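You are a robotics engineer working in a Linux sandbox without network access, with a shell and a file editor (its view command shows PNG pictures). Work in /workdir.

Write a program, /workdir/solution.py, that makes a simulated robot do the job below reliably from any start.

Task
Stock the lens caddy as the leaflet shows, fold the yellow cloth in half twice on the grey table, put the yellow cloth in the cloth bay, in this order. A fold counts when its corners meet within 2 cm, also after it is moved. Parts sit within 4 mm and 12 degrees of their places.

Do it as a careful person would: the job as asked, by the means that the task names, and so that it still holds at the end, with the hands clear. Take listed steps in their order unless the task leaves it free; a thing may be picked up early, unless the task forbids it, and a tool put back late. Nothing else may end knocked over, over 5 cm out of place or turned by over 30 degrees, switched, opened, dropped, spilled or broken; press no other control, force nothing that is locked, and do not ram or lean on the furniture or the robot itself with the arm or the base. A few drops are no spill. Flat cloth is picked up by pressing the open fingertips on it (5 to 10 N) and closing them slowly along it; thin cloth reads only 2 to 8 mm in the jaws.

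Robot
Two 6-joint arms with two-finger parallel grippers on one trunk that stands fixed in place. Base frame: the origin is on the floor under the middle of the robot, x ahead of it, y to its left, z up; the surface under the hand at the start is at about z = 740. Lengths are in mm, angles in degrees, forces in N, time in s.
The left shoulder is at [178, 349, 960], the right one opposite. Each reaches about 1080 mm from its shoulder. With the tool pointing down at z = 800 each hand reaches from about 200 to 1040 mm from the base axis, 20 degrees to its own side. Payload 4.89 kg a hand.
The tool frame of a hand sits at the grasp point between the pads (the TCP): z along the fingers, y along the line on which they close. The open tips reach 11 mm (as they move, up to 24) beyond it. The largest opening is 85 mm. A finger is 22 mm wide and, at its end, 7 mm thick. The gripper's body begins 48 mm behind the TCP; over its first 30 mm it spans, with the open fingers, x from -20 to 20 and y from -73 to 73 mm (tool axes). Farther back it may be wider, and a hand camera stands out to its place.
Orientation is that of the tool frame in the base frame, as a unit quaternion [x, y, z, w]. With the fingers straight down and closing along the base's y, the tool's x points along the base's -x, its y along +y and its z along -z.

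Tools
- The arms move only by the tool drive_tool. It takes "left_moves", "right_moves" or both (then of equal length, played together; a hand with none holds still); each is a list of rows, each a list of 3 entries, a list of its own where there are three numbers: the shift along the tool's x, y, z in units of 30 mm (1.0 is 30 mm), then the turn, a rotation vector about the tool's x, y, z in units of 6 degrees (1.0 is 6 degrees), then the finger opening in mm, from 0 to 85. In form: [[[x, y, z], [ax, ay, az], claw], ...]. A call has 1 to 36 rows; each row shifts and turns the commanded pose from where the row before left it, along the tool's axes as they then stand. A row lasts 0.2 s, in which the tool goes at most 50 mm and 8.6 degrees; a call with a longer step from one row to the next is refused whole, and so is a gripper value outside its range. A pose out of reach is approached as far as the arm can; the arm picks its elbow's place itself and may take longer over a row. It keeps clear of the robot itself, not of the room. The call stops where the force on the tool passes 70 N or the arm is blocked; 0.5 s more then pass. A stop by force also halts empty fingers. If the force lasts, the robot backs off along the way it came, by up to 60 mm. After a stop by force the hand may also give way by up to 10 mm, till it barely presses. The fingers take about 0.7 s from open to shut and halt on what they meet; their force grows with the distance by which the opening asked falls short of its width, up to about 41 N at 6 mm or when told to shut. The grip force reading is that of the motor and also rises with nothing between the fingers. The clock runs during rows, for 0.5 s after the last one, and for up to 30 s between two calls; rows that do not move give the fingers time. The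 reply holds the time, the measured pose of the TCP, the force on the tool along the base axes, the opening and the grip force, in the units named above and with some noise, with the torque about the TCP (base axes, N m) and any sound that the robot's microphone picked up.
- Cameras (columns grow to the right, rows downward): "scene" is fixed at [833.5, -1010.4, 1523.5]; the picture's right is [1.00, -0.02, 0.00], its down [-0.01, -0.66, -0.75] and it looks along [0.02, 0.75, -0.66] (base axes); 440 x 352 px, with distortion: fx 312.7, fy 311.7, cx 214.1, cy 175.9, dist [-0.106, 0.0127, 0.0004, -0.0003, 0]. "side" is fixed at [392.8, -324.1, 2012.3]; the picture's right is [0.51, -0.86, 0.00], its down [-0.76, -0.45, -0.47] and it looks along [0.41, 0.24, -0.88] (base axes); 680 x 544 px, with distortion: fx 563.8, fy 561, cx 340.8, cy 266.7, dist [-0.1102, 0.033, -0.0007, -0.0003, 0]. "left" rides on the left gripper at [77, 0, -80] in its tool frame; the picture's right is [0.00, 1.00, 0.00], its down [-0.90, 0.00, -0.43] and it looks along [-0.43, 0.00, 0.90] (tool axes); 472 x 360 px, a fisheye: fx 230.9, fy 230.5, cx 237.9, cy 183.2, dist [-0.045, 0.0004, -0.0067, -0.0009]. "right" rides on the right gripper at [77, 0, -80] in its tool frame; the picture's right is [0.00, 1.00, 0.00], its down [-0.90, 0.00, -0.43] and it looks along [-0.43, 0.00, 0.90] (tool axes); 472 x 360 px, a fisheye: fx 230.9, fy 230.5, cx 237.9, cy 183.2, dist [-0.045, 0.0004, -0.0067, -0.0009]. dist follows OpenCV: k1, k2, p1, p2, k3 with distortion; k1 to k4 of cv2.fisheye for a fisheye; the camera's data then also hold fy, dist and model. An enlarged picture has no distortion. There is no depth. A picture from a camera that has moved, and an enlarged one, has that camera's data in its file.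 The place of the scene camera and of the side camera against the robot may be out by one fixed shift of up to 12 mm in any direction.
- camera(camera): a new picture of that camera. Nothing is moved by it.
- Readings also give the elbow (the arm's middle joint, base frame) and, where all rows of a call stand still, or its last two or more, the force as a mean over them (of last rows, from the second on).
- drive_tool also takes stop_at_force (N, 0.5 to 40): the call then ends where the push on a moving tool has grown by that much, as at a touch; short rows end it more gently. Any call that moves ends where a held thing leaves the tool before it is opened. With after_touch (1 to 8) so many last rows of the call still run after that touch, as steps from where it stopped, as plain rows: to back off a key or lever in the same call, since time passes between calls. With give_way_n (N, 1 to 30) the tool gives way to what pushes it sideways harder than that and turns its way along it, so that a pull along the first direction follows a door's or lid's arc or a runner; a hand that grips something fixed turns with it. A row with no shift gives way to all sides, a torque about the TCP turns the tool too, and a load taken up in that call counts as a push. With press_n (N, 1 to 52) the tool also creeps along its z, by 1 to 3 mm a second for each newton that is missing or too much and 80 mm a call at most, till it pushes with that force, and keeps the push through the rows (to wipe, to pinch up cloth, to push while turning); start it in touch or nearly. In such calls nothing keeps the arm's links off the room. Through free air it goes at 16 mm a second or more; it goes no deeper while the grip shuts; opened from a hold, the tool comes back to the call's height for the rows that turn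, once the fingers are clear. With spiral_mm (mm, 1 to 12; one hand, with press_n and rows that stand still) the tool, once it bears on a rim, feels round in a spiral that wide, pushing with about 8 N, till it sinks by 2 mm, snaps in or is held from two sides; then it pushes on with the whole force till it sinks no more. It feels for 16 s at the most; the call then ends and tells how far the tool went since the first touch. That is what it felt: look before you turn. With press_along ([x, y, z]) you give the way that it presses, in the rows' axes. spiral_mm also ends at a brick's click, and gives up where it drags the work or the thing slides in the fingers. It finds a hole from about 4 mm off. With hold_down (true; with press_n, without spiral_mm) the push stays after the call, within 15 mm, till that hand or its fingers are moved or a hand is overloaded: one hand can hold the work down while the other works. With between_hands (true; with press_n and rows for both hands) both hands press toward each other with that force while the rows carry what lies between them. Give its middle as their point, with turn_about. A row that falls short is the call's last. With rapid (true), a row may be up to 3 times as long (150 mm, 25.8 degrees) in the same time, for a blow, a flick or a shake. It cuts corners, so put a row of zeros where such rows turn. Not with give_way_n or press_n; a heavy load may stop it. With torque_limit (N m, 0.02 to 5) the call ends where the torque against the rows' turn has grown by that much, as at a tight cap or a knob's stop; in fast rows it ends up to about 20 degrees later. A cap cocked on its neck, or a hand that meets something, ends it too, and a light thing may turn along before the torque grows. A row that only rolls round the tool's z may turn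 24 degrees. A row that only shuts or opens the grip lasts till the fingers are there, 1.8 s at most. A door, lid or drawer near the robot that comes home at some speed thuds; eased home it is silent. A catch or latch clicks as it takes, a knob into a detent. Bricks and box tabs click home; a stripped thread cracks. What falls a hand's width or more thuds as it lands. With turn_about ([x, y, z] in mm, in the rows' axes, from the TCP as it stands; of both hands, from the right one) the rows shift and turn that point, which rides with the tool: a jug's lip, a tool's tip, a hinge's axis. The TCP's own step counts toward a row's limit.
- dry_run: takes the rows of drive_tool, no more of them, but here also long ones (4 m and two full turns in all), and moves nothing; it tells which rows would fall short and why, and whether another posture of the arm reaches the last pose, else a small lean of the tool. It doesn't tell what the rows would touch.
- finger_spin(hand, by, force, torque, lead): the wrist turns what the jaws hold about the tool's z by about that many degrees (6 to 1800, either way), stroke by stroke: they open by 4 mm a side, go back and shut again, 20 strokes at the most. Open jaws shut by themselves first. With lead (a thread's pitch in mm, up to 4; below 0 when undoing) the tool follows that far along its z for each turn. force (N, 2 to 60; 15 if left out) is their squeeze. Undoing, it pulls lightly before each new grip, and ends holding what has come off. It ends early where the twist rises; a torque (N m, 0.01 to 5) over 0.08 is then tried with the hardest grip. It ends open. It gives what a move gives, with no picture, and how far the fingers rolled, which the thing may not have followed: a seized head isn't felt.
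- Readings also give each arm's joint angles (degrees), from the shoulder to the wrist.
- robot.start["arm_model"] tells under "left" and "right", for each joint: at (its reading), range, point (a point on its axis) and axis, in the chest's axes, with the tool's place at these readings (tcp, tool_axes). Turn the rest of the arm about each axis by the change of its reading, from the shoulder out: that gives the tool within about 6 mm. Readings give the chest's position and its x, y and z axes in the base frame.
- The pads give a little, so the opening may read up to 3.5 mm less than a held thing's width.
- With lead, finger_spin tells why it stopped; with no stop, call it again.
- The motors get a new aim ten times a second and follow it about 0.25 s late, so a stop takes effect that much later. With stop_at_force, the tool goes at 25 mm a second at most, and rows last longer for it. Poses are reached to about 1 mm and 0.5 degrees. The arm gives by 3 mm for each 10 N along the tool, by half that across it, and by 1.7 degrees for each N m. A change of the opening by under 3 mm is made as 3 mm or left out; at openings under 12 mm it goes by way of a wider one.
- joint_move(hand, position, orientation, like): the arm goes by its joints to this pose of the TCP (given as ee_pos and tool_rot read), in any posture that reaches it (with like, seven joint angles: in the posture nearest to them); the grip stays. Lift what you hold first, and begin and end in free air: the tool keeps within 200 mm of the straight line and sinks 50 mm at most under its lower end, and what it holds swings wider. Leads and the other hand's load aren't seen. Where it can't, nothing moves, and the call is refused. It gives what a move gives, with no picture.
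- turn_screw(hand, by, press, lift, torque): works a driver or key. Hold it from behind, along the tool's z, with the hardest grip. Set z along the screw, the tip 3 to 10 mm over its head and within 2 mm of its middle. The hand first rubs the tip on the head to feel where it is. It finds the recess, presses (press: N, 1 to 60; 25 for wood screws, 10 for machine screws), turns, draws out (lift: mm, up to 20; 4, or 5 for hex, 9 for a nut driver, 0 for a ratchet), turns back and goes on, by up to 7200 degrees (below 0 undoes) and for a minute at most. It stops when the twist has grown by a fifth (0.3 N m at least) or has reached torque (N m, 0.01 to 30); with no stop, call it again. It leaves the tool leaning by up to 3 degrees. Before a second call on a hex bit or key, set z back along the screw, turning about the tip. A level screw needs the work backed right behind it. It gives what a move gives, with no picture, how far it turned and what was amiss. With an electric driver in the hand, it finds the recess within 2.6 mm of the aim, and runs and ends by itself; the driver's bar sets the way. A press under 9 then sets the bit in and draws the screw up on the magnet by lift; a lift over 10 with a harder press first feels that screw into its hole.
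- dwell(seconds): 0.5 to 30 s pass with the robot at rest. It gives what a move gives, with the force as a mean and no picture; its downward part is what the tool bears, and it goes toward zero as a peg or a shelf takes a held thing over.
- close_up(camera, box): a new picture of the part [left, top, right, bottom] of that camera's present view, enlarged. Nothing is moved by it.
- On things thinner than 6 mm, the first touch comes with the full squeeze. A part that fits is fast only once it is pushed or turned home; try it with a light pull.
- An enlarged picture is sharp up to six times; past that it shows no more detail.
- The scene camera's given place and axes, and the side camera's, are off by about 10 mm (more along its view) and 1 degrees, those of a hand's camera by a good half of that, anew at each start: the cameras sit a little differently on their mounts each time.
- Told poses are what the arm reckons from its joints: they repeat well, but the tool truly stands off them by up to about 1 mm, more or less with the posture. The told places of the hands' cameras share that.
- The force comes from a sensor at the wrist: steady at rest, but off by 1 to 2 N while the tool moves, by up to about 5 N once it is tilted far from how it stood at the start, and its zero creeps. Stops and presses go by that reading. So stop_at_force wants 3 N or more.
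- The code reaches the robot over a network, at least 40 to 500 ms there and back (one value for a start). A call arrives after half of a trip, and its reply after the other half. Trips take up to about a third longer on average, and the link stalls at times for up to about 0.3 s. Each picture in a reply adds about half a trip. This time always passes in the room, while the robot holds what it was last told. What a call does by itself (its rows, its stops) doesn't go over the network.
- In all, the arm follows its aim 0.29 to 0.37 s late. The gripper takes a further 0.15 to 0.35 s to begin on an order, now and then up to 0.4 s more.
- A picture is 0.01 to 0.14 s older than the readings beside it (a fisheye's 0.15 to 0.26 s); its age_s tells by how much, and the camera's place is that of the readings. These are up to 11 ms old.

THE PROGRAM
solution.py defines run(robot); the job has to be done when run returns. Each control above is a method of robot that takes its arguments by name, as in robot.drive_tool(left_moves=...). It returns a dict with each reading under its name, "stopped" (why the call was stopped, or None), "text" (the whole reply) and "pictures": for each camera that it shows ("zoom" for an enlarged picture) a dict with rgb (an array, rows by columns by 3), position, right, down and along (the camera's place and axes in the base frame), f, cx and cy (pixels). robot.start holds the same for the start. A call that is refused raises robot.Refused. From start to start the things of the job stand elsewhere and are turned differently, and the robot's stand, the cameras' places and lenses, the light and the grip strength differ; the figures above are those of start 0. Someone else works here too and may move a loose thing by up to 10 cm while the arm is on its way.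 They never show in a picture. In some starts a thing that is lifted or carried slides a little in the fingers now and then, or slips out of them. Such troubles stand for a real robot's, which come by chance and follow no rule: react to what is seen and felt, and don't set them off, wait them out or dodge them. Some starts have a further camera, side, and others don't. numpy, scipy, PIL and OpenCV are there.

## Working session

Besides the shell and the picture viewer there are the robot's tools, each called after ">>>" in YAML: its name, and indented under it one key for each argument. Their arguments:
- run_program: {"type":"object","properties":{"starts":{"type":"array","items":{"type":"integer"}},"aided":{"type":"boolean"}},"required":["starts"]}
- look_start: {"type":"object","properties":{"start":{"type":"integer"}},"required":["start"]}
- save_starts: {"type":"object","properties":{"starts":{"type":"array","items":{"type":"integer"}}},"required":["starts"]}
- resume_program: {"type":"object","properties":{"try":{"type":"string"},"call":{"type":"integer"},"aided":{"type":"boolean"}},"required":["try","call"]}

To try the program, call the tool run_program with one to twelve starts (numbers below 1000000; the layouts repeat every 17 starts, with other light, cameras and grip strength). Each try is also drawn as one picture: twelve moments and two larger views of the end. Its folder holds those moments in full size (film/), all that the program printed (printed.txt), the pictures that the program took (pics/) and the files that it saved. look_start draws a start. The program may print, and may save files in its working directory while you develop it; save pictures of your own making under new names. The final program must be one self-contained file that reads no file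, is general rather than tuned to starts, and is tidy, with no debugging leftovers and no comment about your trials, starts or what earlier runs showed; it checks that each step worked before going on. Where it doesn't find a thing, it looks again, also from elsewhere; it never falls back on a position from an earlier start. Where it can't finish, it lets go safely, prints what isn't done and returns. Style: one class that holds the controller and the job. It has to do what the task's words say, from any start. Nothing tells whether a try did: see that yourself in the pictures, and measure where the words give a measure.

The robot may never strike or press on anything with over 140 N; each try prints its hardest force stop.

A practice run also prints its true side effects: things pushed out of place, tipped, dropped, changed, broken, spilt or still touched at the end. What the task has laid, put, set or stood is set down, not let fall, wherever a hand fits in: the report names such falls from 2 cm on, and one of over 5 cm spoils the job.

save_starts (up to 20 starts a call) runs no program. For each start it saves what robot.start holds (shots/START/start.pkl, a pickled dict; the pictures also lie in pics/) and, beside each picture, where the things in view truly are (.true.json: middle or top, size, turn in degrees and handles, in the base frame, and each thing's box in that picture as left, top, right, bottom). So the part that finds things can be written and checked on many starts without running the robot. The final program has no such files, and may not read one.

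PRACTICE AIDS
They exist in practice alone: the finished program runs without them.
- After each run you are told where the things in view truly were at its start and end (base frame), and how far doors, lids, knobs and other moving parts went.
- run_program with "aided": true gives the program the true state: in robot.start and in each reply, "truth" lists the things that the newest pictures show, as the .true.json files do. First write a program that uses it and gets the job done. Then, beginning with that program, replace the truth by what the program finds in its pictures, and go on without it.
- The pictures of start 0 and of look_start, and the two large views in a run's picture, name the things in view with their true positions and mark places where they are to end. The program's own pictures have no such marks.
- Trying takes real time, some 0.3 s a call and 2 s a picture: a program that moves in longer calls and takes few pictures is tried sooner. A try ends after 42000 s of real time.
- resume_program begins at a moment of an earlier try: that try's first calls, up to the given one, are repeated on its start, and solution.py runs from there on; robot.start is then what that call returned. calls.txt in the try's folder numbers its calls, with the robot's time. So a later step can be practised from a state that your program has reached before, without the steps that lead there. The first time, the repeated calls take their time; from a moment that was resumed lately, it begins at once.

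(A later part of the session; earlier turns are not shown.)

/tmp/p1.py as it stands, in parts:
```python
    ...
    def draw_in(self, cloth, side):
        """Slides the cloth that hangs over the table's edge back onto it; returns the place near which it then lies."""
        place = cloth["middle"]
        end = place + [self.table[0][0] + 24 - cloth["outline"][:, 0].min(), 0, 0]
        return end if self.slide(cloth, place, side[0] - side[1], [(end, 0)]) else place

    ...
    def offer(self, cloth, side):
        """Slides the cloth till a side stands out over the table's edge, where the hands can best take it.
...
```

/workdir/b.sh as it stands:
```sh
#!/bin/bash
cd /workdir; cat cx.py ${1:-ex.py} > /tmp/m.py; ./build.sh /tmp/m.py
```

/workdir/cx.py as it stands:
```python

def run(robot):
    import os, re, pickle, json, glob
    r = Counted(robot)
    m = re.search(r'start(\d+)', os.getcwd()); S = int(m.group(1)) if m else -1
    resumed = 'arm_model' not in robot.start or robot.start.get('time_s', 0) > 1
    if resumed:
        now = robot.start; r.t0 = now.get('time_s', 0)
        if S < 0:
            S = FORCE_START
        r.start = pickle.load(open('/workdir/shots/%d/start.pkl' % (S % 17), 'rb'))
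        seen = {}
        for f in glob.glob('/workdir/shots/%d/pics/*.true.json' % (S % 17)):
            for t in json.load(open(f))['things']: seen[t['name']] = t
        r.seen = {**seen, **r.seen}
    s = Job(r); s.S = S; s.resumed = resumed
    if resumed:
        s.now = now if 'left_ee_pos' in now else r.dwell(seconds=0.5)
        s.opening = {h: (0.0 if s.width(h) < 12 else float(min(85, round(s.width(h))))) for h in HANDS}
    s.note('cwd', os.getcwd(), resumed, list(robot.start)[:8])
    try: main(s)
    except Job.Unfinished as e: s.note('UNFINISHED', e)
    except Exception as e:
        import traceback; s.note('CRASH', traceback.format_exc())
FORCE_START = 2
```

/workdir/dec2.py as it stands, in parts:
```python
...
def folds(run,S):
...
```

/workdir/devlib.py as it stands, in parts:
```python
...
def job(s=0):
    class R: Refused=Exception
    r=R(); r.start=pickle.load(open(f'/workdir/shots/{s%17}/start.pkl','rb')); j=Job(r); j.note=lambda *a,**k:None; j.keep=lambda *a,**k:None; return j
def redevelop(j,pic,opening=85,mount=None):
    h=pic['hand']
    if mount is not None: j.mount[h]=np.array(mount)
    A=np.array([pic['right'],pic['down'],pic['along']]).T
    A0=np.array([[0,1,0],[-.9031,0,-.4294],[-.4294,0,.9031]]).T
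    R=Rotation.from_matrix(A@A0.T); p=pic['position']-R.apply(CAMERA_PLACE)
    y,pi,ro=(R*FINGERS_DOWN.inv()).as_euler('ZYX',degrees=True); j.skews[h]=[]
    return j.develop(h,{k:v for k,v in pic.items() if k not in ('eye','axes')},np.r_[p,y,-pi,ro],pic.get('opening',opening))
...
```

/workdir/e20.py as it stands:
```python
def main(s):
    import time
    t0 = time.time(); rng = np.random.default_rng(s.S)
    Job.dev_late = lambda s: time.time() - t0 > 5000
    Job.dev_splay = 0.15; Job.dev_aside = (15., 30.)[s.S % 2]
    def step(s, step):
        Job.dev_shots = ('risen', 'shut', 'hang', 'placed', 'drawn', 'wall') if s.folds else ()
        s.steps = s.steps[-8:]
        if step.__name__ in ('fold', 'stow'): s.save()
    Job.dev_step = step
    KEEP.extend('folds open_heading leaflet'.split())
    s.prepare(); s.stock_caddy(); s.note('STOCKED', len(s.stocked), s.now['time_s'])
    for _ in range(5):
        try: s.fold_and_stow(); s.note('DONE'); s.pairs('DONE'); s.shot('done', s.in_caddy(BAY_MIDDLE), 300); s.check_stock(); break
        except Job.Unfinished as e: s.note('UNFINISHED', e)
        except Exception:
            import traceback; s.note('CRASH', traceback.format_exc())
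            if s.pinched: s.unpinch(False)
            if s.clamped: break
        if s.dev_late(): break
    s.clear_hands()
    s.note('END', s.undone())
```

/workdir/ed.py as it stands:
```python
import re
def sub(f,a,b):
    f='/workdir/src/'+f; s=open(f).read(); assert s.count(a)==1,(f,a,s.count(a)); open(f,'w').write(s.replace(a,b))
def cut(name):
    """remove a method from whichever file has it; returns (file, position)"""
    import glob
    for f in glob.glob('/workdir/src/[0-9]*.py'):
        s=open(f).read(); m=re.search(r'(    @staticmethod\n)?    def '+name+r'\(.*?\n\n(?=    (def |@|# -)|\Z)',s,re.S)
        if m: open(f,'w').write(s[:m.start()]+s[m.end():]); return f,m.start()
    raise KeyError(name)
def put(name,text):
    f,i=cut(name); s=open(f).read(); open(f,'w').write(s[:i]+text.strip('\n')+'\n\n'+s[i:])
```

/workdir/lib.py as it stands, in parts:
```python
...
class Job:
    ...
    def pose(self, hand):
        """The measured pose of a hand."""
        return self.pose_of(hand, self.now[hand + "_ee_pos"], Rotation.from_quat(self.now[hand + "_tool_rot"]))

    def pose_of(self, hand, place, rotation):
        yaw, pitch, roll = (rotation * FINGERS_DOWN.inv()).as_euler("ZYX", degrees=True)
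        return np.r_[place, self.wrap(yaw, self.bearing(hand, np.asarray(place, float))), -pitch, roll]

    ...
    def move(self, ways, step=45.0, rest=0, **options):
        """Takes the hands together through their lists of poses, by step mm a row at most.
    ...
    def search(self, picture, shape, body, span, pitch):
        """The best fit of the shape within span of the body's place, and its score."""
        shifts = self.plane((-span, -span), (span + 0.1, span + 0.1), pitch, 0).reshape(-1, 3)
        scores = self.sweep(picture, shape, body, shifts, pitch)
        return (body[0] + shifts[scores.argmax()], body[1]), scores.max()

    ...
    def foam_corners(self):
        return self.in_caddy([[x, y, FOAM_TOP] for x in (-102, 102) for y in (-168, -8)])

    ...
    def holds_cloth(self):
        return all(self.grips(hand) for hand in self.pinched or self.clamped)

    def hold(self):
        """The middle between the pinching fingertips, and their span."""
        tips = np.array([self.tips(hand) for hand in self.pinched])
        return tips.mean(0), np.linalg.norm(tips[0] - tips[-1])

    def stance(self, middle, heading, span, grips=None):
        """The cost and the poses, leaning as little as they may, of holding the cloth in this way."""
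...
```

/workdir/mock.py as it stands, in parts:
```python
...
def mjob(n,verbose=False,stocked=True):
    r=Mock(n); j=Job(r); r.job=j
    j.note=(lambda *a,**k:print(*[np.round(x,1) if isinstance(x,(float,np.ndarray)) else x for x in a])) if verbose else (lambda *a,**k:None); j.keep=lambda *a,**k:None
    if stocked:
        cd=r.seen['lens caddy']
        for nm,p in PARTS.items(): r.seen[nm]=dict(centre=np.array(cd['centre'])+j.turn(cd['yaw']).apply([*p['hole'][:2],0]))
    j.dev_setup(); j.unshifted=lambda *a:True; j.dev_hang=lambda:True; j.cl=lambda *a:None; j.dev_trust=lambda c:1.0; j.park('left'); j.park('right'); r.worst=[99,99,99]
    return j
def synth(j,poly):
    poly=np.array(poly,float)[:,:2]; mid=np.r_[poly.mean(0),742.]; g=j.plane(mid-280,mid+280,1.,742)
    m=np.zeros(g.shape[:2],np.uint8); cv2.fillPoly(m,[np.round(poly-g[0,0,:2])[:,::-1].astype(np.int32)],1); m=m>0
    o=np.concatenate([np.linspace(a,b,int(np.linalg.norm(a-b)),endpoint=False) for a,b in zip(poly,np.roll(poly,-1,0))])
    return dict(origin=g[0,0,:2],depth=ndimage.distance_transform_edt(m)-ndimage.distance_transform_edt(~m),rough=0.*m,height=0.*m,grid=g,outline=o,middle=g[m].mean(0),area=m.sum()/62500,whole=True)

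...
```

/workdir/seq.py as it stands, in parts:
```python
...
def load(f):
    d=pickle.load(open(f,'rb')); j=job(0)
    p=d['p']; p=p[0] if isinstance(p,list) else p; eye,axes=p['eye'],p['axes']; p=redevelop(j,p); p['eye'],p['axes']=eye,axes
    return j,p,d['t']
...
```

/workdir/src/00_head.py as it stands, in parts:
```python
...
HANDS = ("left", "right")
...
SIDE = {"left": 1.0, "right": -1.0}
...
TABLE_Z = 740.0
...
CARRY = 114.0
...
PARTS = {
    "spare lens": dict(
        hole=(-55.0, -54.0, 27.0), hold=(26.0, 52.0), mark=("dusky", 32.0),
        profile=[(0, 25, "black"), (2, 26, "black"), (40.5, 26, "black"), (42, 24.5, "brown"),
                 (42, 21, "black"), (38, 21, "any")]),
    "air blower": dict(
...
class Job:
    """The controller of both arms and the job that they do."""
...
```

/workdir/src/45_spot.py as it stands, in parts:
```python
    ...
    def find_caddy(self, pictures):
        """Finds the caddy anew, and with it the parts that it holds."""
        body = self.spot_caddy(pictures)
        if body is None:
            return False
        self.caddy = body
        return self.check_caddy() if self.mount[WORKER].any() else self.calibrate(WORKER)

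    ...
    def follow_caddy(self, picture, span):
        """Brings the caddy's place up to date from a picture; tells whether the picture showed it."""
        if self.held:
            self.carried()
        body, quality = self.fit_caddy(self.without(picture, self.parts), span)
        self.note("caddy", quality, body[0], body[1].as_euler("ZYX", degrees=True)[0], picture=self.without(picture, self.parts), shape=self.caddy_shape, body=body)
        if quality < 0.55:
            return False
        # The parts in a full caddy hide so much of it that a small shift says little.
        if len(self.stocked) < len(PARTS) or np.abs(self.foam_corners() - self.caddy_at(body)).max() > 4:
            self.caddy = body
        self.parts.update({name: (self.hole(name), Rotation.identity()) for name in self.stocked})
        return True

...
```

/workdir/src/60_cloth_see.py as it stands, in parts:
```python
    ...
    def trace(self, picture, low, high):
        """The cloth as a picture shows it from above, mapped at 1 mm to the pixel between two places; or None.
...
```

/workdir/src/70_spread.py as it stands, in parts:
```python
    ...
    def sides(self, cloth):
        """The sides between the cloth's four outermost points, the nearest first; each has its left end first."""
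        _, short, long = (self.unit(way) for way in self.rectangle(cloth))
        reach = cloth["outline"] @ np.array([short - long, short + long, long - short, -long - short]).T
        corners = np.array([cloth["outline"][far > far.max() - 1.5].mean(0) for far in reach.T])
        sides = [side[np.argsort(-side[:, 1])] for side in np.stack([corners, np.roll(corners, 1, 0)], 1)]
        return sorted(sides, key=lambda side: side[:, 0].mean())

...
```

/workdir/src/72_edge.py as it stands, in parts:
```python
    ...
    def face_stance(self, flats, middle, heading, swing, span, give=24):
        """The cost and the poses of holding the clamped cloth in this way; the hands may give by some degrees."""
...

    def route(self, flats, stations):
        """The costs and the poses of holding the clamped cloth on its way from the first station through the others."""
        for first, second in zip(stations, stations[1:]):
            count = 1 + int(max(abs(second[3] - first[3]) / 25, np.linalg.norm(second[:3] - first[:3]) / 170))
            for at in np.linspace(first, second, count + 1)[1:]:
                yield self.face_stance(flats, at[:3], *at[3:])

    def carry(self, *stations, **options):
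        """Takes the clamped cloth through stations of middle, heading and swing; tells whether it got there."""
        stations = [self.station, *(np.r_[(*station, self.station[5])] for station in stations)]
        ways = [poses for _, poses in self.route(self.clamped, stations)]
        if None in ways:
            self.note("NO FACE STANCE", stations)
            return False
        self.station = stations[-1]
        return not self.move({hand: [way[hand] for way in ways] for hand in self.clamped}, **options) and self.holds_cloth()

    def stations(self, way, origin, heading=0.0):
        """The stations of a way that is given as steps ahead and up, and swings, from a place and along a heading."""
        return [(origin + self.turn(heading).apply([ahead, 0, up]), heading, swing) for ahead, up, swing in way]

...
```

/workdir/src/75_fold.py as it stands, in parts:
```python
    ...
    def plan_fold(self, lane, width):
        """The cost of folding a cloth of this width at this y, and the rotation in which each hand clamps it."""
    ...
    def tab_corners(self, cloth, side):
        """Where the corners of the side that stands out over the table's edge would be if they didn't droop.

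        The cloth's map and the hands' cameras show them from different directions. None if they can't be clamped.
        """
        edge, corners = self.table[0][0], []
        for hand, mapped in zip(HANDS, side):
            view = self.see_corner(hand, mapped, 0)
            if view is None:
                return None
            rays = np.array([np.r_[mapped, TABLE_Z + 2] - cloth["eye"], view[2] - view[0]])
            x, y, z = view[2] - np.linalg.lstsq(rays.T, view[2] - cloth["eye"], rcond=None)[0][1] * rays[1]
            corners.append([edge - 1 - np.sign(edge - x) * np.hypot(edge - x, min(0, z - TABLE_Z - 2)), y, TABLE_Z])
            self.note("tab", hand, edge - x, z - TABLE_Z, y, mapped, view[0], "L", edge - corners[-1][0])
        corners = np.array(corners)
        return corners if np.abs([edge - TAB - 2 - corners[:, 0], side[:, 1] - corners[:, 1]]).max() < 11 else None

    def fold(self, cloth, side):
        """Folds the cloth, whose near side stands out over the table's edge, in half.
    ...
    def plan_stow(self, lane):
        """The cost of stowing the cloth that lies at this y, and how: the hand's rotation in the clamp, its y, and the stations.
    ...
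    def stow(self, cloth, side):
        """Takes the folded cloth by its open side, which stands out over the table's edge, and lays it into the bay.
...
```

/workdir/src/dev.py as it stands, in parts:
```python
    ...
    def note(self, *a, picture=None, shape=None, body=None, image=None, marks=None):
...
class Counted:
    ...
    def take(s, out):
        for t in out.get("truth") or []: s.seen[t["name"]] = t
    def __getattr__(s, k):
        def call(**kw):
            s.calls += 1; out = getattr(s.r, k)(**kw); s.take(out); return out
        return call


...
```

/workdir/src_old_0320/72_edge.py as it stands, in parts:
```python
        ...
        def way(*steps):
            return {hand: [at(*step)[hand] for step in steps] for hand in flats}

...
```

```bash
cd /workdir && python3 - <<'E'
from ed import *
sub('45_spot.py','''        # The parts in a full caddy hide so much of it that a small shift says little.
        if len(self.stocked) < len(PARTS) or np.abs(self.foam_corners() - self.caddy_at(body)).max() > 4:
            self.caddy = body
''','''        self.caddy = body
''')
sub('dev.py','''        for t in out.get("truth") or []: s.seen[t["name"]] = t
''','''        for t in out.get("truth") or []:
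            old = s.seen.get(t["name"])
            if old and t["name"] == "lens caddy" and getattr(s, "job", None) and (np.abs(np.subtract(t["centre"], old["centre"])).max() > 0.9 or abs(t["yaw"] - old["yaw"]) > 0.9):
                s.job.note("CADDY MOVED", np.subtract(t["centre"], old["centre"]), t["yaw"] - old["yaw"], *[np.array(out.get(h + k, [0])) for h in HANDS for k in ("_ee_pos", "_gripper_width", "_force")])
            s.seen[t["name"]] = t
''')
s=open('cx.py').read().replace("s = Job(r); s.S = S;","s = Job(r); r.job = s; s.S = S;"); open('cx.py','w').write(s)
E
./b.sh e20.py; cat mock.py; grep -c "" runs/046_start60/calls.txt; ls runs/046_start60/pics/40*
```

```text
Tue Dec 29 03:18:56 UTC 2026
from devlib import *
import json, time
class Mock:
    Refused=Exception
    def __init__(s,n):
        s.start=dict(pickle.load(open(f'/workdir/shots/{n%17}/start.pkl','rb'))); T={}
        for f in glob.glob(f'/workdir/shots/{n%17}/pics/*.true.json'):
            t=json.load(open(f)); t=t if isinstance(t,list) else t.get('things',t)
            for x in t: T[x['name']]=x
        s.seen=T; s.now=dict(s.start); s.calls=0; s.job=None; s.worst=[99,99,99]
    def drive_tool(s,**k):
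        s.calls+=1; now=dict(s.now,stopped=None,text='')
        n=len(k.get('left_moves') or k['right_moves']); assert 1<=n<=36
        for i in range(n):
            for h in HANDS:
                if h+'_moves' in k:
                    assert len(k[h+'_moves'])==n
                    d,a,g=k[h+'_moves'][i]; assert np.linalg.norm(d)*30<=50*(1+2*k.get('rapid',0)) and np.linalg.norm(a)*6<=8.6,(d,a)
                    R=Rotation.from_quat(now[h+'_tool_rot']); now[h+'_ee_pos']=now[h+'_ee_pos']+R.apply(np.array(d)*30.); now[h+'_tool_rot']=(R*Rotation.from_rotvec(np.array(a)*6.,degrees=True)).as_quat(); now[h+'_gripper_width']=max(g,1.5)
            j=s.job; P={h:j.pose_of(h,now[h+'_ee_pos'],Rotation.from_quat(now[h+'_tool_rot'])) for h in HANDS}; B={h:j.limbs(h,P[h]) for h in HANDS}
            s.worst=np.minimum(s.worst,[j.apart(*B.values()),min(j.apart(b,j.clutter) for b in B.values()),min(j.spare_reach(h,P[h]) for h in HANDS)])
            if getattr(s,'loud',0) and (j.apart(*B.values())<12 or min(j.apart(b,j.clutter) for b in B.values())<-4 or min(j.spare_reach(h,P[h]) for h in HANDS)<-20):
                import traceback; print('  BAD',[f.name for f in traceback.extract_stack()[1:-3]],i,'/',n,int(j.apart(*B.values())),[int(j.apart(b,j.clutter)) for b in B.values()],[int(j.spare_reach(h,P[h])) for h in HANDS],*[p.round().astype(int) for p in P.values()])
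            now['time_s']+=.2
            if k.get('stop_at_force')==3.5 and np.linalg.norm(now['left_ee_pos']-now['right_ee_pos'])>225: now['stopped']='force'; break
        now['time_s']+=.8; s.now=now; return now
def mjob(n,verbose=False,stocked=True):
    r=Mock(n); j=Job(r); r.job=j
    j.note=(lambda *a,**k:print(*[np.round(x,1) if isinstance(x,(float,np.ndarray)) else x for x in a])) if verbose else (lambda *a,**k:None); j.keep=lambda *a,**k:None
    if stocked:
        cd=r.seen['lens caddy']
        for nm,p in PARTS.items(): r.seen[nm]=dict(centre=np.array(cd['centre'])+j.turn(cd['yaw']).apply([*p['hole'][:2],0]))
    j.dev_setup(); j.unshifted=lambda *a:True; j.dev_hang=lambda:True; j.cl=lambda *a:None; j.dev_trust=lambda c:1.0; j.park('left'); j.park('right'); r.worst=[99,99,99]
    return j
def synth(j,poly):
    poly=np.array(poly,float)[:,:2]; mid=np.r_[poly.mean(0),742.]; g=j.plane(mid-280,mid+280,1.,742)
    m=np.zeros(g.shape[:2],np.uint8); cv2.fillPoly(m,[np.round(poly-g[0,0,:2])[:,::-1].astype(np.int32)],1); m=m>0
    o=np.concatenate([np.linspace(a,b,int(np.linalg.norm(a-b)),endpoint=False) for a,b in zip(poly,np.roll(poly,-1,0))])
    return dict(origin=g[0,0,:2],depth=ndimage.distance_transform_edt(m)-ndimage.distance_transform_edt(~m),rough=0.*m,height=0.*m,grid=g,outline=o,middle=g[m].mean(0),area=m.sum()/62500,whole=True)

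def spy(j):
    u=j.unpinch
    def f(*a): j.last=(j.hold(),j.facing); return u(*a)
    j.unpinch=f
def laid(j,pts):
    (m,sp),h=j.last; return m[:2]+j.turn(h).apply(np.c_[pts,np.zeros(len(pts))])[:,:2]
if __name__=='__main__':
  for n in map(int,sys.argv[2:]):
    j=mjob(n,sys.argv[1]=='v',sys.argv[1]!='u'); spy(j); j.robot.loud=sys.argv[1]=='l'; t=time.time(); out=[]
    def rep(tag): (m,sp),h=j.last; out.append('%s %s h%d w%s'%(tag,m[:2].astype(int),h,np.array(j.robot.worst).astype(int))); j.robot.worst=[99,99,99]
    c=np.array(j.robot.seen['yellow cloth']['centre'])[:2]
    j.shake_out(synth(j,c+[[0,-120],[35,-80],[35,40],[0,110],[-35,40],[-35,-80]])); rep('a')
    j.shake_out(synth(j,laid(j,[[15,125],[-235,125],[-235,-125],[-100,-125],[15,-60]]))); rep('b')
    cl=synth(j,laid(j,[[15,125],[-235,125],[-235,-125],[15,-125]])); assert j.flaw(cl)<4
    for k in range(4):
        cs=j.quadrangle(cl); cost,poses,h=j.plan_hold(cl,[cs[k-1],cs[k]]); out.append('e%d:%d'%(h,min(cost,999)))
    j.shake_out(synth(j,laid(j,[[0,125],[-235,125],[-235,-125],[-20,-125],[0,-105]]))); rep('edge')
    cl=synth(j,laid(j,[[15,135],[-235,125],[-235,-125],[15,-115]]))
    j.true_up(cl); rep('iron')
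    j.fold_across(cl); rep('f%d'%j.folds); cl=synth(j,laid(j,[[10,125],[-115,125],[-115,-125],[10,-125]]))
    j.fold_again(cl); rep('f%d s%d'%(j.folds,j.open_side))
    cl=synth(j,laid(j,[[10,62],[-115,62],[-115,-62],[10,-62]]))
    j.stow(cl); rep('stow %d'%np.linalg.norm(j.last[0][0]-j.in_caddy(BAY_MIDDLE))); cl=synth(j,laid(j,[[10,60],[-110,60],[-110,-60],[10,-60]])); assert j.in_bay(cl)
    j.last_area=1.0; j.shake_out(cl); rep('out')
    print(n,j.table[0].astype(int),'cpu %d sim %d'%(time.time()-t,j.now['time_s']),*out,sep='|',flush=True)
552
runs/046_start60/pics/403_left.json
runs/046_start60/pics/403_left.png
runs/046_start60/pics/404_right.json
runs/046_start60/pics/404_right.png
```

```bash
cd /workdir && cat > t75.py <<'E'
from devlib import *
import json,re,os
from PIL import Image
run=sys.argv[1]
for s in sys.argv[2:]:
    D=f'runs/{run}_start{s}'; L=open(D+'/log.txt').read().split('\n')
    sts=sorted(glob.glob(D+'/state_*.pkl'),key=lambda f:float(f.split('_')[-1][:-4]))
    if not sts: continue
    st=pickle.load(open(sts[0],'rb')); j=job(int(s)); j.note=lambda *a,**k:None
    for k,v in st.items(): setattr(j,k,v)
    e=j.table[0][0]; looks=[]
    for f in sorted(glob.glob(D+'/pics/*_left.json')):
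        n=int(os.path.basename(f)[:3]); g=D+'/pics/%03d_right.json'%(n+1); a=json.load(open(f))
        if os.path.exists(g) and a['position'][0]<e-70 and a['position'][2]<900: looks.append((f,g))
    # cloth pickles before each STEP fold
    cl=sorted(glob.glob(D+'/k*_cloth.pkl')); idx=-1; folds=[]
    for l in L:
        if 'CL STATE' in l: q=np.array(json.loads(re.search(r'(\[\[.*?\]\])',l).group(1)))
        if 'STEP fold' in l:
            folds.append([f for f in cl if np.abs(np.array(pickle.load(open(f,'rb'))['t']['own_corners'])-q).max()<2.1][-1])
    print(s,len(looks),len(folds))
    for (f,g),c in zip(looks,folds):
        d=pickle.load(open(c,'rb')); q=np.array(d['t']['own_corners'],float); p=redevelop(j,d['p'][0]); p['eye'],p['axes']=d['p'][0]['eye'],d['p'][0]['axes']
        cloth=j.trace(p,d['low'],d['high']); side=j.sides(cloth)[0]; pics={}
        for h,x in zip(HANDS,(f,g)):
            a={k:(np.array(v) if isinstance(v,list) else v) for k,v in json.load(open(x)).items()}; a['rgb']=np.array(Image.open(x[:-4]+'png').convert('RGB')); a['hand']=h
            a['position']=a['position']-np.median(st['skews'][h],0); pics[h]=redevelop(j,a)
        j.look=lambda h,*a:pics[h]; notes=[]; j.note=lambda *a,**k:notes.append(a) if a[0]=='tab' else None
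        r=j.tab_corners(cloth,side)
        for a,m in zip(notes,side):
            t=q[np.linalg.norm(q[:,:2]-m,axis=1)<30]
            print('   ',r is not None,a[1][:1],'top %.0f'%(e-m[0]),'tri out %.1f z %.1f L %.1f'%(a[2],a[3],a[-1]),'| true',*['out %.0f z %.0f L %.1f dy %.1f (top %.1f);'%(e-x,z-740,np.hypot(e-x,min(0,z-741.5)),(a[4]-y)*SIDE[a[1]],(m[1]-y)*SIDE[a[1]]) for x,y,z in t])
E
python3 t75.py 046 60 61 62 63 64 65 66 70 71
```

```text
60 0 3
61 0 1
62 0 2
63 0 2
64 0 2
65 0 2
66 0 2
70 0 2
71 0 2
```

```bash
cd /workdir && cat runs/046_start60/pics/40{3_left,4_right}.json; echo; grep " edge " runs/046_start60/log.txt; for f in runs/046_start60/pics/{45,46}*_left.json; do echo $f $(cut -c1-50 $f); done
```

```text
{"position": [401.0, -2.1, 837.3], "right": [0.7877, -0.0015, 0.6161], "down": [-0.3575, -0.8155, 0.4551], "along": [0.5017, -0.5788, -0.6429], "f": 230.9, "cx": 237.9, "cy": 183.2, "fy": 230.5, "dist": [-0.045, 0.0004, -0.0067, -0.0009], "model": "fisheye", "age_s": 0.179}{"position": [379.0, -348.7, 867.8], "right": [-0.7885, -0.0007, -0.615], "down": [-0.0582, 0.9956, 0.0735], "along": [0.6123, 0.0938, -0.7851], "f": 230.9, "cx": 237.9, "cy": 183.2, "fy": 230.5, "dist": [-0.045, 0.0004, -0.0067, -0.0009], "model": "fisheye", "age_s": 0.211}
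 1067  435.1 c244 n084 edge [451.1,-150.0,740.0] [450.0,-788.0] 1.00 0.82
runs/046_start60/pics/452_left.json {"position": [400.7, -15.7, 836.9], "right": [0.78
runs/046_start60/pics/46*_left.jsoncut: 'runs/046_start60/pics/46*_left.json': No such file or directory
```

```bash
cd /workdir && sed -i "s/a\['position'\]\[0\]<e-70 and a\['position'\]\[2\]<900/a['position'][0]<e-42 and a['position'][2]<900 and a['position'][2]>825/" t75.py && for f in runs/046_start6[04]/pics/[45]*_left.json; do echo $f $(cut -c1-40 $f); done | tail -50 | awk '{print $1,$3,$4,$5}' | sed 's/runs.046_//' | paste - - - ; python3 t75.py 046 60 61 62 63 64 65 66 70 71
```

```text
start60/pics/403_left.json [401.0, -2.1, 837.3],	start60/pics/452_left.json [400.7, -15.7, 836.9],	start60/pics/499_left.json [416.7, -9.6, 827.1],
start60/pics/504_left.json [447.8, -9.7, 821.1],	start60/pics/508_left.json [405.7, -4.8, 807.8],	start60/pics/512_left.json [428.0, -5.8, 1085.2],
start60/pics/523_left.json [451.3, -13.7, 815.7],	start60/pics/528_left.json [428.1, -16.0, 825.0],	start60/pics/560_left.json [603.6, 51.2, 1086.9],
start60/pics/563_left.json [393.6, -257.9, 848.2],	start60/pics/567_left.json [426.2, -258.5, 845.6],	start60/pics/570_left.json [384.0, -258.4, 831.6],
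start60/pics/573_left.json [505.7, -259.1, 1077.7],	start60/pics/576_left.json [734.2, -73.8, 994.5],	start60/pics/580_left.json [708.1, 112.6, 851.5],
start60/pics/584_left.json [707.5, 117.7, 875.9],	start60/pics/588_left.json [717.9, 66.0, 1104.6],	start60/pics/597_left.json [604.2, 51.0, 1087.2],
start64/pics/426_left.json [486.7, 163.4, 846.3],	start64/pics/473_left.json [495.5, 116.0, 835.7],	start64/pics/478_left.json [526.6, 114.7, 831.3],
start64/pics/482_left.json [486.1, 117.1, 812.6],	start64/pics/487_left.json [515.4, 117.9, 1099.9],	start64/pics/497_left.json [536.8, 88.2, 820.9],
start64/pics/502_left.json [512.9, 87.2, 831.4],	start64/pics/534_left.json [708.8, 213.4, 1086.6],	start64/pics/537_left.json [501.0, 33.5, 837.2],
start64/pics/541_left.json [533.6, 33.9, 835.1],	start64/pics/544_left.json [492.5, 36.3, 819.4],	start64/pics/548_left.json [607.4, 35.0, 1065.2],
start64/pics/551_left.json [833.5, 327.2, 981.8],	start64/pics/554_left.json [845.9, 142.9, 839.5],	start64/pics/558_left.json [846.3, 138.9, 864.6],
start64/pics/562_left.json [825.4, 226.6, 1103.7],	start64/pics/571_left.json [708.6, 213.7, 1086.2],	
60 2 3
    True l top 16 tri out 18.4 z -9.9 L 23.0 | true out 18 z -10 L 21.5 dy -1.2 (top -4.5);
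    True r top 13 tri out 15.3 z -8.5 L 19.5 | true out 15 z -8 L 17.9 dy -0.9 (top -3.1);
    True l top 15 tri out 14.3 z 12.1 L 15.3 | true out 14 z 13 L 14.1 dy -0.9 (top 2.7);
    True r top 18 tri out 18.6 z -0.5 L 19.8 | true out 18 z 0 L 18.2 dy -0.7 (top -1.1);
61 1 1
    True l top 17 tri out 17.3 z 0.9 L 18.3 | true out 18 z 2 L 18.2 dy -0.8 (top -1.0);
    True r top 14 tri out 17.1 z -5.8 L 19.8 | true out 17 z -7 L 19.2 dy -0.7 (top -2.6);
62 3 2
    True l top 14 tri out 15.2 z 0.5 L 16.3 | true out 15 z 1 L 15.0 dy -1.1 (top -0.7);
    True r top 19 tri out 18.9 z -3.3 L 20.6 | true out 20 z -4 L 20.8 dy -1.4 (top -3.6);
    True l top 15 tri out 16.3 z -8.2 L 20.2 | true
    True r top 18 tri out 18.4 z -0.7 L 19.6 | true out 19 z 1 L 19.0 dy -0.5 (top -1.1); out 12 z 8 L 12.0 dy -4.5 (top -5.1);
63 2 2
    True l top 15 tri out 13.4 z 6.4 L 14.4 | true out 12 z 6 L 12.1 dy -0.8 (top 0.1);
    True r top 17 tri out 14.8 z 1.1 L 15.8 | true out 15 z -1 L 15.4 dy 2.0 (top -0.4);
    True l top 20 tri out 17.1 z -1.8 L 18.6 | true
    True r top 20 tri out 12.8 z -0.1 L 14.0 | true out 12 z -6 L 14.3 dy 4.1 (top -1.8); out 18 z 5 L 18.1 dy 7.1 (top 1.2);
64 2 2
    True l top 16 tri out 17.5 z -6.1 L 20.3 | true out 17 z -5 L 18.4 dy -0.7 (top -3.5);
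    True r top 18 tri out 18.8 z -1.7 L 20.1 | true out 18 z -1 L 18.4 dy -0.6 (top -1.5);
    True l top 17 tri out 16.8 z 5.1 L 17.8 | true
    True r top 17 tri out 17.7 z -7.1 L 20.9 | true out 16 z -7 L 18.3 dy 0.2 (top -1.5); out 18 z -3 L 18.7 dy 2.2 (top 0.5);
65 2 2
    True l top 15 tri out 16.2 z -3.5 L 18.1 | true out 16 z -3 L 16.5 dy 0.4 (top -0.9);
    True r top 18 tri out 19.0 z -1.4 L 20.3 | true out 19 z 0 L 18.9 dy -0.4 (top -1.1);
    True l top 15 tri out 15.2 z -2.2 L 16.8 | true
    True r top 17 tri out 19.1 z -8.0 L 22.6 | true out 19 z -7 L 20.7 dy -0.4 (top -1.9); out 16 z -3 L 16.5 dy 1.6 (top 0.1);
66 2 2
    True l top 11 tri out 13.5 z -14.3 L 22.2 | true out 13 z -15 L 21.2 dy -1.4 (top -5.6);
    True r top 16 tri out 17.8 z -5.5 L 20.3 | true out 18 z -5 L 19.5 dy -0.5 (top -2.7);
    True l top 14 tri out 12.4 z -2.6 L 14.2 | true
    True r top 15 tri out 14.3 z -10.0 L 19.6 | true out 14 z -11 L 19.0 dy -0.2 (top -3.9); out 19 z -6 L 20.8 dy 3.8 (top 0.1);
70 2 2
    True l top 19 tri out 19.6 z -2.3 L 21.0 | true out 19 z -2 L 19.7 dy -0.3 (top -1.6);
    True r top 15 tri out 16.5 z -4.6 L 18.7 | true out 16 z -6 L 18.0 dy -0.3 (top -2.3);
    True l top 19 tri out 15.2 z -5.5 L 17.9 | true out 18 z 0 L 18.5 dy 3.2 (top -1.0); out 11 z -11 L 16.9 dy 4.2 (top -0.0);
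    True r top 17 tri out 17.2 z 2.4 L 18.2 | true
71 2 2
    True l top 14 tri out 15.3 z 0.5 L 16.4 | true out 15 z 1 L 14.8 dy -0.8 (top -0.7);
    True r top 11 tri out 15.7 z -14.0 L 23.4 | true out 16 z -14 L 22.1 dy -0.6 (top -4.1);
    True l top 18 tri out 16.5 z 3.1 L 17.5 | true out 15 z 0 L 14.9 dy 0.2 (top -0.2); out 18 z 4 L 17.8 dy -0.8 (top -1.2);
    True r top 16 tri out 17.1 z -1.2 L 18.4 | true
```

```bash
cd /workdir && python3 - <<'E'
from ed import *
sub('75_fold.py','np.hypot(edge - x, min(0, z - TABLE_Z - 2))','np.hypot(edge - x, z - TABLE_Z - 2)')
E
cat > mock2.py <<'E'
from mock import *
for n in map(int,sys.argv[2:]):
    j=mjob(n,sys.argv[1]=='v',sys.argv[1]!='u'); j.robot.loud=sys.argv[1]=='l'; t=time.time(); out=[]; j.dev_peek=lambda *a:None; j.check_room=lambda:None; j.dev_side=lambda *a:None; j.dev_free=lambda *a:None
    j.table[0][0]-=4.7; e=j.table[0][0]
    def rep(tag): out.append('%s w%s'%(tag,np.array(j.robot.worst).astype(int))); j.robot.worst=[99,99,99]
    def ft(f): return [(h[0],*j.pose_of(h,np.array([e,0,0]),r)[3:].round().astype(int).tolist()) for h,r in f.items()]
    rect=lambda x0,x1,y,w:np.array([[x0,y+w/2],[x0,y-w/2],[x1,y-w/2],[x1,y+w/2]])
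    car=j.carry
    def carry(*a,**k):
        ok=car(*a,**k)
        if not ok: out.append('FAIL%s'%(np.r_[a[-1]]-[e,0,740,0,0]).astype(int))
        return ok
    j.carry=carry
    j.tab_corners=lambda c,side:np.c_[side,[740,740]]
    def seer(turn,dy):
        mem={}
        def see(h,g,hd):
            if h not in mem: mem[h]=np.r_[g[:2],742]+[-SIDE[h]*turn,dy,0]
            return mem[h],mem[h][None],None
        return see
    q=rect(e+25,e+275,-260,250); y=j.offer(synth(j,q),q[:2])[1]; rep('offer %d'%y)
    j.see_corner=lambda *a:None
    q=rect(e-18,e+232,y,250); j.fold(synth(j,q),q[:2]); rep('giveup')
    q=rect(e-10,e+240,y,250); j.draw_in(synth(j,q),q[:2]); rep('in')
    q=rect(e+35,e+285,y,250); y=j.offer(synth(j,q),q[[3,2]])[1]; rep('turn %d'%y)
    j.see_corner=seer(6,5)
    q=rect(e-18,e+232,y,250); c,f=j.plan_fold(y,250); j.fold(synth(j,q),q[:2]); rep('fold%d c%d'%(j.folds,c))
    k=n%2; q=rect(e+35,e+160,y,250); y=j.offer(synth(j,q),q[[[0,3],[1,2]][k]])[1]; rep('offer %d'%y)
    j.see_corner=seer(10*(-1)**(n//2),-22*(-1)**(n//2))
    q=rect(e-18,e+232,y,125); c,f=j.plan_fold(y,125); j.fold(synth(j,q),q[:2]); rep('fold%d c%d oh%d'%(j.folds,c,j.open_heading))
    q=rect(e+35,e+160,y,125); t1=time.time(); y=j.offer(synth(j,q),q[:2])[1]; rep('offer %d'%y)
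    q=rect(e-18,e+107,y,125); t1=time.time(); c,f,_,st=j.plan_stow(y); t1=time.time()-t1; j.stow(synth(j,q),q[:2]); rep('stow c%d %s h%d %ds'%(min(c,999),f and ft(f),st[-1][1] if st else 999,t1))
    print(n,j.table[0].astype(int),'cpu %d sim %d'%(time.time()-t,j.now['time_s']),*out,sep='|',flush=True)
E
./b.sh e20.py; (timeout 560 python3 mock2.py q 0 1 2 3 4 5 6 7 > /tmp/m0.txt 2>&1 &) ; timeout 560 python3 mock2.py q 8 9 10 11 12 13 14 15 16 > /tmp/m1.txt 2>&1; sleep 5; cat /tmp/m0.txt /tmp/m1.txt | tr -s ' '
```

```text
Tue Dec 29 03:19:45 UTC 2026
0|[ 602 -640]|cpu 8 sim 286|offer -260 w[99 99 99]|giveup w[95 -3 -6]|in w[99 53 -1]|turn -260 w[99 99 99]|fold1 c0 w[99 99 11]|offer -259 w[99 89 99]|fold2 c8 oh279 w[43 99 0]|offer -259 w[52 99 99]|stow c18 [('l', 97, 7, -42)] h-106 1s w[29 5 4]
1|[ 452 -740]|cpu 7 sim 314|offer -160 w[99 99 99]|giveup w[58 27 -2]|in w[58 67 78]|turn -159 w[99 99 85]|fold1 c8 w[58 99 -2]|offer -120 w[57 90 27]|fold2 c16 oh99 w[43 99 5]|offer -119 w[51 99 24]|stow c10 [('l', -90, 0, 38)] h75 1s w[99 3 25]
2|[ 502 -740]|cpu 8 sim 308|offer -200 w[99 99 99]|giveup w[99 0 0]|in w[99 56 16]|turn -199 w[99 99 23]|fold1 c4 w[78 99 0]|offer -199 w[99 99 35]|fold2 c12 oh260 w[43 99 4]|offer -199 w[51 99 52]|stow c10 [('l', 90, 0, -38)] h-91 1s w[97 3 7]
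3|[ 552 -640]|cpu 5 sim 291|offer -260 w[99 99 99]|giveup w[98 -3 -1]|in w[96 53 -1]|turn -260 w[99 99 99]|fold1 c0 w[99 99 22]|offer -260 w[99 92 60]|fold2 c8 oh80 w[43 99 25]|offer -260 w[52 99 65]|stow c11 [('l', -90, 0, 38)] h-4 0s w[99 4 5]
4|[ 402 -690]|cpu 9 sim 311|offer -100 w[99 99 99]|giveup w[57 36 -3]|in w[57 78 99]|turn -99 w[99 99 99]|fold1 c4 w[57 99 -3]|offer -79 w[58 99 19]|fold2 c16 oh279 w[43 99 2]|offer -80 w[51 99 4]|stow c11 [('l', -90, 0, 38)] h91 1s w[99 3 28]
5|[ 552 -740]|cpu 7 sim 286|offer -260 w[99 99 99]|giveup w[98 -2 -1]|in w[96 53 -1]|turn -260 w[99 99 99]|fold1 c0 w[99 99 22]|offer -260 w[99 93 60]|fold2 c8 oh99 w[43 99 26]|offer -260 w[52 99 68]|stow c13 [('l', 90, 0, -38)] h-86 1s w[99 2 0]
6|[ 552 -690]|cpu 6 sim 283|offer -260 w[99 99 99]|giveup w[98 -2 -1]|in w[96 53 -1]|turn -260 w[99 99 99]|fold1 c0 w[99 99 22]|offer -259 w[99 89 60]|fold2 c8 oh260 w[43 99 25]|offer -259 w[52 99 64]|stow c11 [('l', -90, 0, 38)] h8 0s w[78 2 2]
7|[ 402 -790]|cpu 7 sim 315|offer -140 w[99 99 99]|giveup w[ 53 -11 -2]|in w[65 84 68]|turn -139 w[99 87 99]|fold1 c19 w[55 56 -2]|offer -80 w[54 35 22]|fold2 c16 oh80 w[43 46 2]|offer -80 w[51 55 59]|stow c11 [('l', 90, 0, -38)] h-92 1s w[99 3 7]
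8|[ 452 -640]|cpu 9 sim 312|offer -120 w[99 99 99]|giveup w[57 -3 0]|in w[57 53 99]|turn -119 w[99 99 99]|fold1 c4 w[57 99 0]|offer -119 w[58 99 43]|fold2 c16 oh279 w[43 99 5]|offer -120 w[51 99 23]|stow c12 [('l', -90, 0, 38)] h68 1s w[99 3 27]
9|[ 452 -790]|cpu 7 sim 314|offer -220 w[99 99 99]|giveup w[32 0 -1]|in w[30 63 55]|turn -219 w[99 69 42]|fold1 c31 w[49 55 -1]|offer -160 w[46 40 33]|fold2 c30 oh99 w[43 62 7]|offer -160 w[47 59 19]|stow c10 [('l', -90, 0, 38)] h98 0s w[99 3 1]
10|[ 502 -740]|cpu 8 sim 309|offer -200 w[99 99 99]|giveup w[99 0 0]|in w[99 56 16]|turn -199 w[99 99 23]|fold1 c4 w[78 99 0]|offer -199 w[99 99 36]|fold2 c12 oh260 w[43 99 4]|offer -199 w[51 99 52]|stow c10 [('l', 90, 0, -38)] h-91 1s w[98 3 4]
11|[ 502 -740]|cpu 5 sim 311|offer -240 w[99 99 99]|giveup w[57 1 0]|in w[59 57 -2]|turn -239 w[99 80 0]|fold1 c8 w[58 99 0]|offer -240 w[57 99 37]|fold2 c14 oh80 w[38 99 5]|offer -240 w[42 99 60]|stow c11 [('l', -90, 0, 38)] h-16 0s w[97 2 2]
12|[ 552 -790]|cpu 9 sim 282|offer -260 w[99 99 99]|giveup w[98 -3 -1]|in w[96 52 -1]|turn -260 w[99 99 99]|fold1 c0 w[99 99 22]|offer -259 w[99 99 60]|fold2 c8 oh279 w[43 99 26]|offer -259 w[52 99 68]|stow c18 [('l', -90, 0, 38)] h34 1s w[78 2 0]
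13|[ 552 -690]|cpu 7 sim 290|offer -260 w[99 99 99]|giveup w[98 -2 -1]|in w[96 53 -1]|turn -260 w[99 99 99]|fold1 c0 w[99 99 22]|offer -260 w[99 93 60]|fold2 c8 oh99 w[43 99 26]|offer -260 w[52 99 68]|stow c10 [('l', -90, 0, 38)] h94 1s w[99 2 -1]
14|[ 552 -740]|cpu 8 sim 282|offer -260 w[99 99 99]|giveup w[98 -2 -1]|in w[96 53 -1]|turn -260 w[99 99 99]|fold1 c0 w[99 99 22]|offer -259 w[99 89 60]|fold2 c8 oh260 w[43 99 26]|offer -259 w[52 99 64]|stow c10 [('l', 90, 0, -38)] h-87 1s w[78 2 4]
15|[ 552 -790]|cpu 6 sim 286|offer -280 w[99 99 99]|giveup w[96 -2 -2]|in w[99 53 0]|turn -280 w[99 99 99]|fold1 c0 w[99 99 19]|offer -280 w[99 99 57]|fold2 c8 oh80 w[43 99 20]|offer -280 w[52 99 58]|stow c14 [('l', -90, 0, 38)] h0 0s w[97 2 0]
16|[ 502 -690]|cpu 8 sim 314|offer -200 w[99 99 99]|giveup w[99 0 0]|in w[99 56 16]|turn -199 w[99 99 23]|fold1 c4 w[78 99 0]|offer -199 w[99 93 35]|fold2 c12 oh279 w[43 99 4]|offer -199 w[51 99 39]|stow c10 [('l', -90, 0, 38)] h101 1s w[97 3 29]
```

```bash
cd /workdir && python3 mock2.py l 7 | cut -c1-220 | head -20; python3 - <<'E'
from mock import *
j=mjob(7); print(j.caddy[0], j.caddy[1].as_euler('ZYX',degrees=True)[0], j.leaflet, {n:p[0].round() for n,p in j.parts.items()})
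E
```

```text
  BAD ['fold', 'give_up', 'carry', 'carry'] 1 / 6 53 [-9, 109] [215, 261] [626 -25 784 -90  10  -2] [ 625 -243  786   90  -20    0]
  BAD ['fold', 'give_up', 'carry', 'carry'] 2 / 6 55 [-11, 105] [188, 269] [633 -25 781 -89   9  -8] [ 630 -243  784   90  -20    1]
  BAD ['fold', 'give_up', 'carry', 'carry'] 3 / 6 60 [-10, 100] [161, 277] [640 -25 779 -88   9 -14] [ 635 -243  781   90  -20    1]
  BAD ['fold', 'give_up', 'carry', 'carry'] 4 / 6 68 [-5, 94] [134, 274] [646 -25 776 -87   9 -19] [ 639 -243  779   91  -20    2]
7|[ 402 -790]|cpu 8 sim 315|offer -140 w[99 99 99]|giveup w[ 53 -11  -2]|in w[65 84 68]|turn -139 w[99 87 99]|fold1 c19 w[55 56 -2]|offer -80 w[54 35 22]|fold2 c16 oh80 w[43 46  2]|offer -80 w[51 55 59]|stow c11 [('l', 9
[692. 111. 740.] -92.0 [ 696. -575.  740.] {'spare lens': array([640., 168., 740.]), 'air blower': array([638., 103., 740.]), 'wipes tin': array([636.,  49., 740.]), 'lens fluid bottle': array([570., 179., 740.]), 'swab tube': array([569., 130., 740.]), 'lens brush': array([567.,  88., 740.]), 'inspection torch': array([566.,  47., 740.])}
```

```bash
cd /workdir && python3 - <<'E'
from ed import *
sub('72_edge.py','''            count = 1 + int(max(abs(second[3] - first[3]) / 25, np.linalg.norm(second[:3] - first[:3]) / 170))
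            for at in np.linspace(first, second, count + 1)[1:]:
                yield self.face_stance(flats, at[:3], *at[3:])
''','XXX')
cut('route')
sub('72_edge.py','''    def carry(self''','''    def route(self, flats, stations):
        """The costs and the poses of holding the clamped cloth on its way from the first station through the others."""
        return [self.face_stance(flats, at[:3], *at[3:]) for at in self.stages(stations)]

    def carry(self''')
put('bring','''
    @staticmethod
    def stages(stations):
        """The stations after the first, with more between them; closest together where things on the table are near."""
        stages = []
        for first, second in zip(stations, stations[1:]):
            apart = 55 if min(first[2], second[2]) < TABLE_Z + CARRY else 170
            count = 1 + int(max(abs(second[3] - first[3]) / 25, np.linalg.norm(second[:3] - first[:3]) / apart))
            stages += list(np.linspace(first, second, count + 1)[1:])
        return stages

    def bring(self, *stations, **options):
        """Carries the pinched cloth through stations of middle, heading and span; tells whether it got there."""
        middle, span = self.hold()
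        stages = self.stages([np.r_[station] for station in ((middle, self.facing, span), *stations)])
        ways = [self.stance(at[:3], *at[3:])[1] for at in stages]
        if None in ways:
            self.note("NO STANCE", stations)
            return False
        stopped = self.move({hand: [way[hand] for way in ways] for hand in self.pinched}, **options)
        self.facing = stages[-1][3] + np.mean([self.pose(hand)[3] - ways[-1][hand][3] for hand in self.pinched]) * bool(stopped)
        return not stopped and self.holds_cloth()
''')
E
./b.sh e20.py; (timeout 560 python3 mock2.py q 0 1 2 3 4 > /tmp/m0.txt 2>&1 &) ; timeout 560 python3 mock2.py q 7 8 9 11 12 > /tmp/m1.txt 2>&1; sleep 5; cat /tmp/m0.txt /tmp/m1.txt | tr -s ' '; grep -c "NO STANCE" runs/046_start*/log.txt
```

```text
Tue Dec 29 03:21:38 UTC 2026
Traceback (most recent call last):
 File "/workdir/mock2.py", line 8, in <module>
 car=j.carry
 ^^^^^^^
AttributeError: 'Job' object has no attribute 'carry'. Did you mean: 'caddy'?
Traceback (most recent call last):
 File "/workdir/mock2.py", line 8, in <module>
 car=j.carry
 ^^^^^^^
AttributeError: 'Job' object has no attribute 'carry'. Did you mean: 'caddy'?
runs/046_start60/log.txt:0
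runs/046_start61/log.txt:0
runs/046_start62/log.txt:0
runs/046_start63/log.txt:0
runs/046_start64/log.txt:0
runs/046_start65/log.txt:0
runs/046_start66/log.txt:0
runs/046_start67/log.txt:0
runs/046_start68/log.txt:0
runs/046_start69/log.txt:0
runs/046_start70/log.txt:0
runs/046_start71/log.txt:0Traceback (most recent call last):
  File "<stdin>", line 7, in <module>
  File "/workdir/ed.py", line 3, in sub
    f='/workdir/src/'+f; s=open(f).read(); assert s.count(a)==1,(f,a,s.count(a)); open(f,'w').write(s.replace(a,b))
                                                  ^^^^^^^^^^^^^
AssertionError: ('/workdir/src/72_edge.py', '    def carry(self', 0)
```

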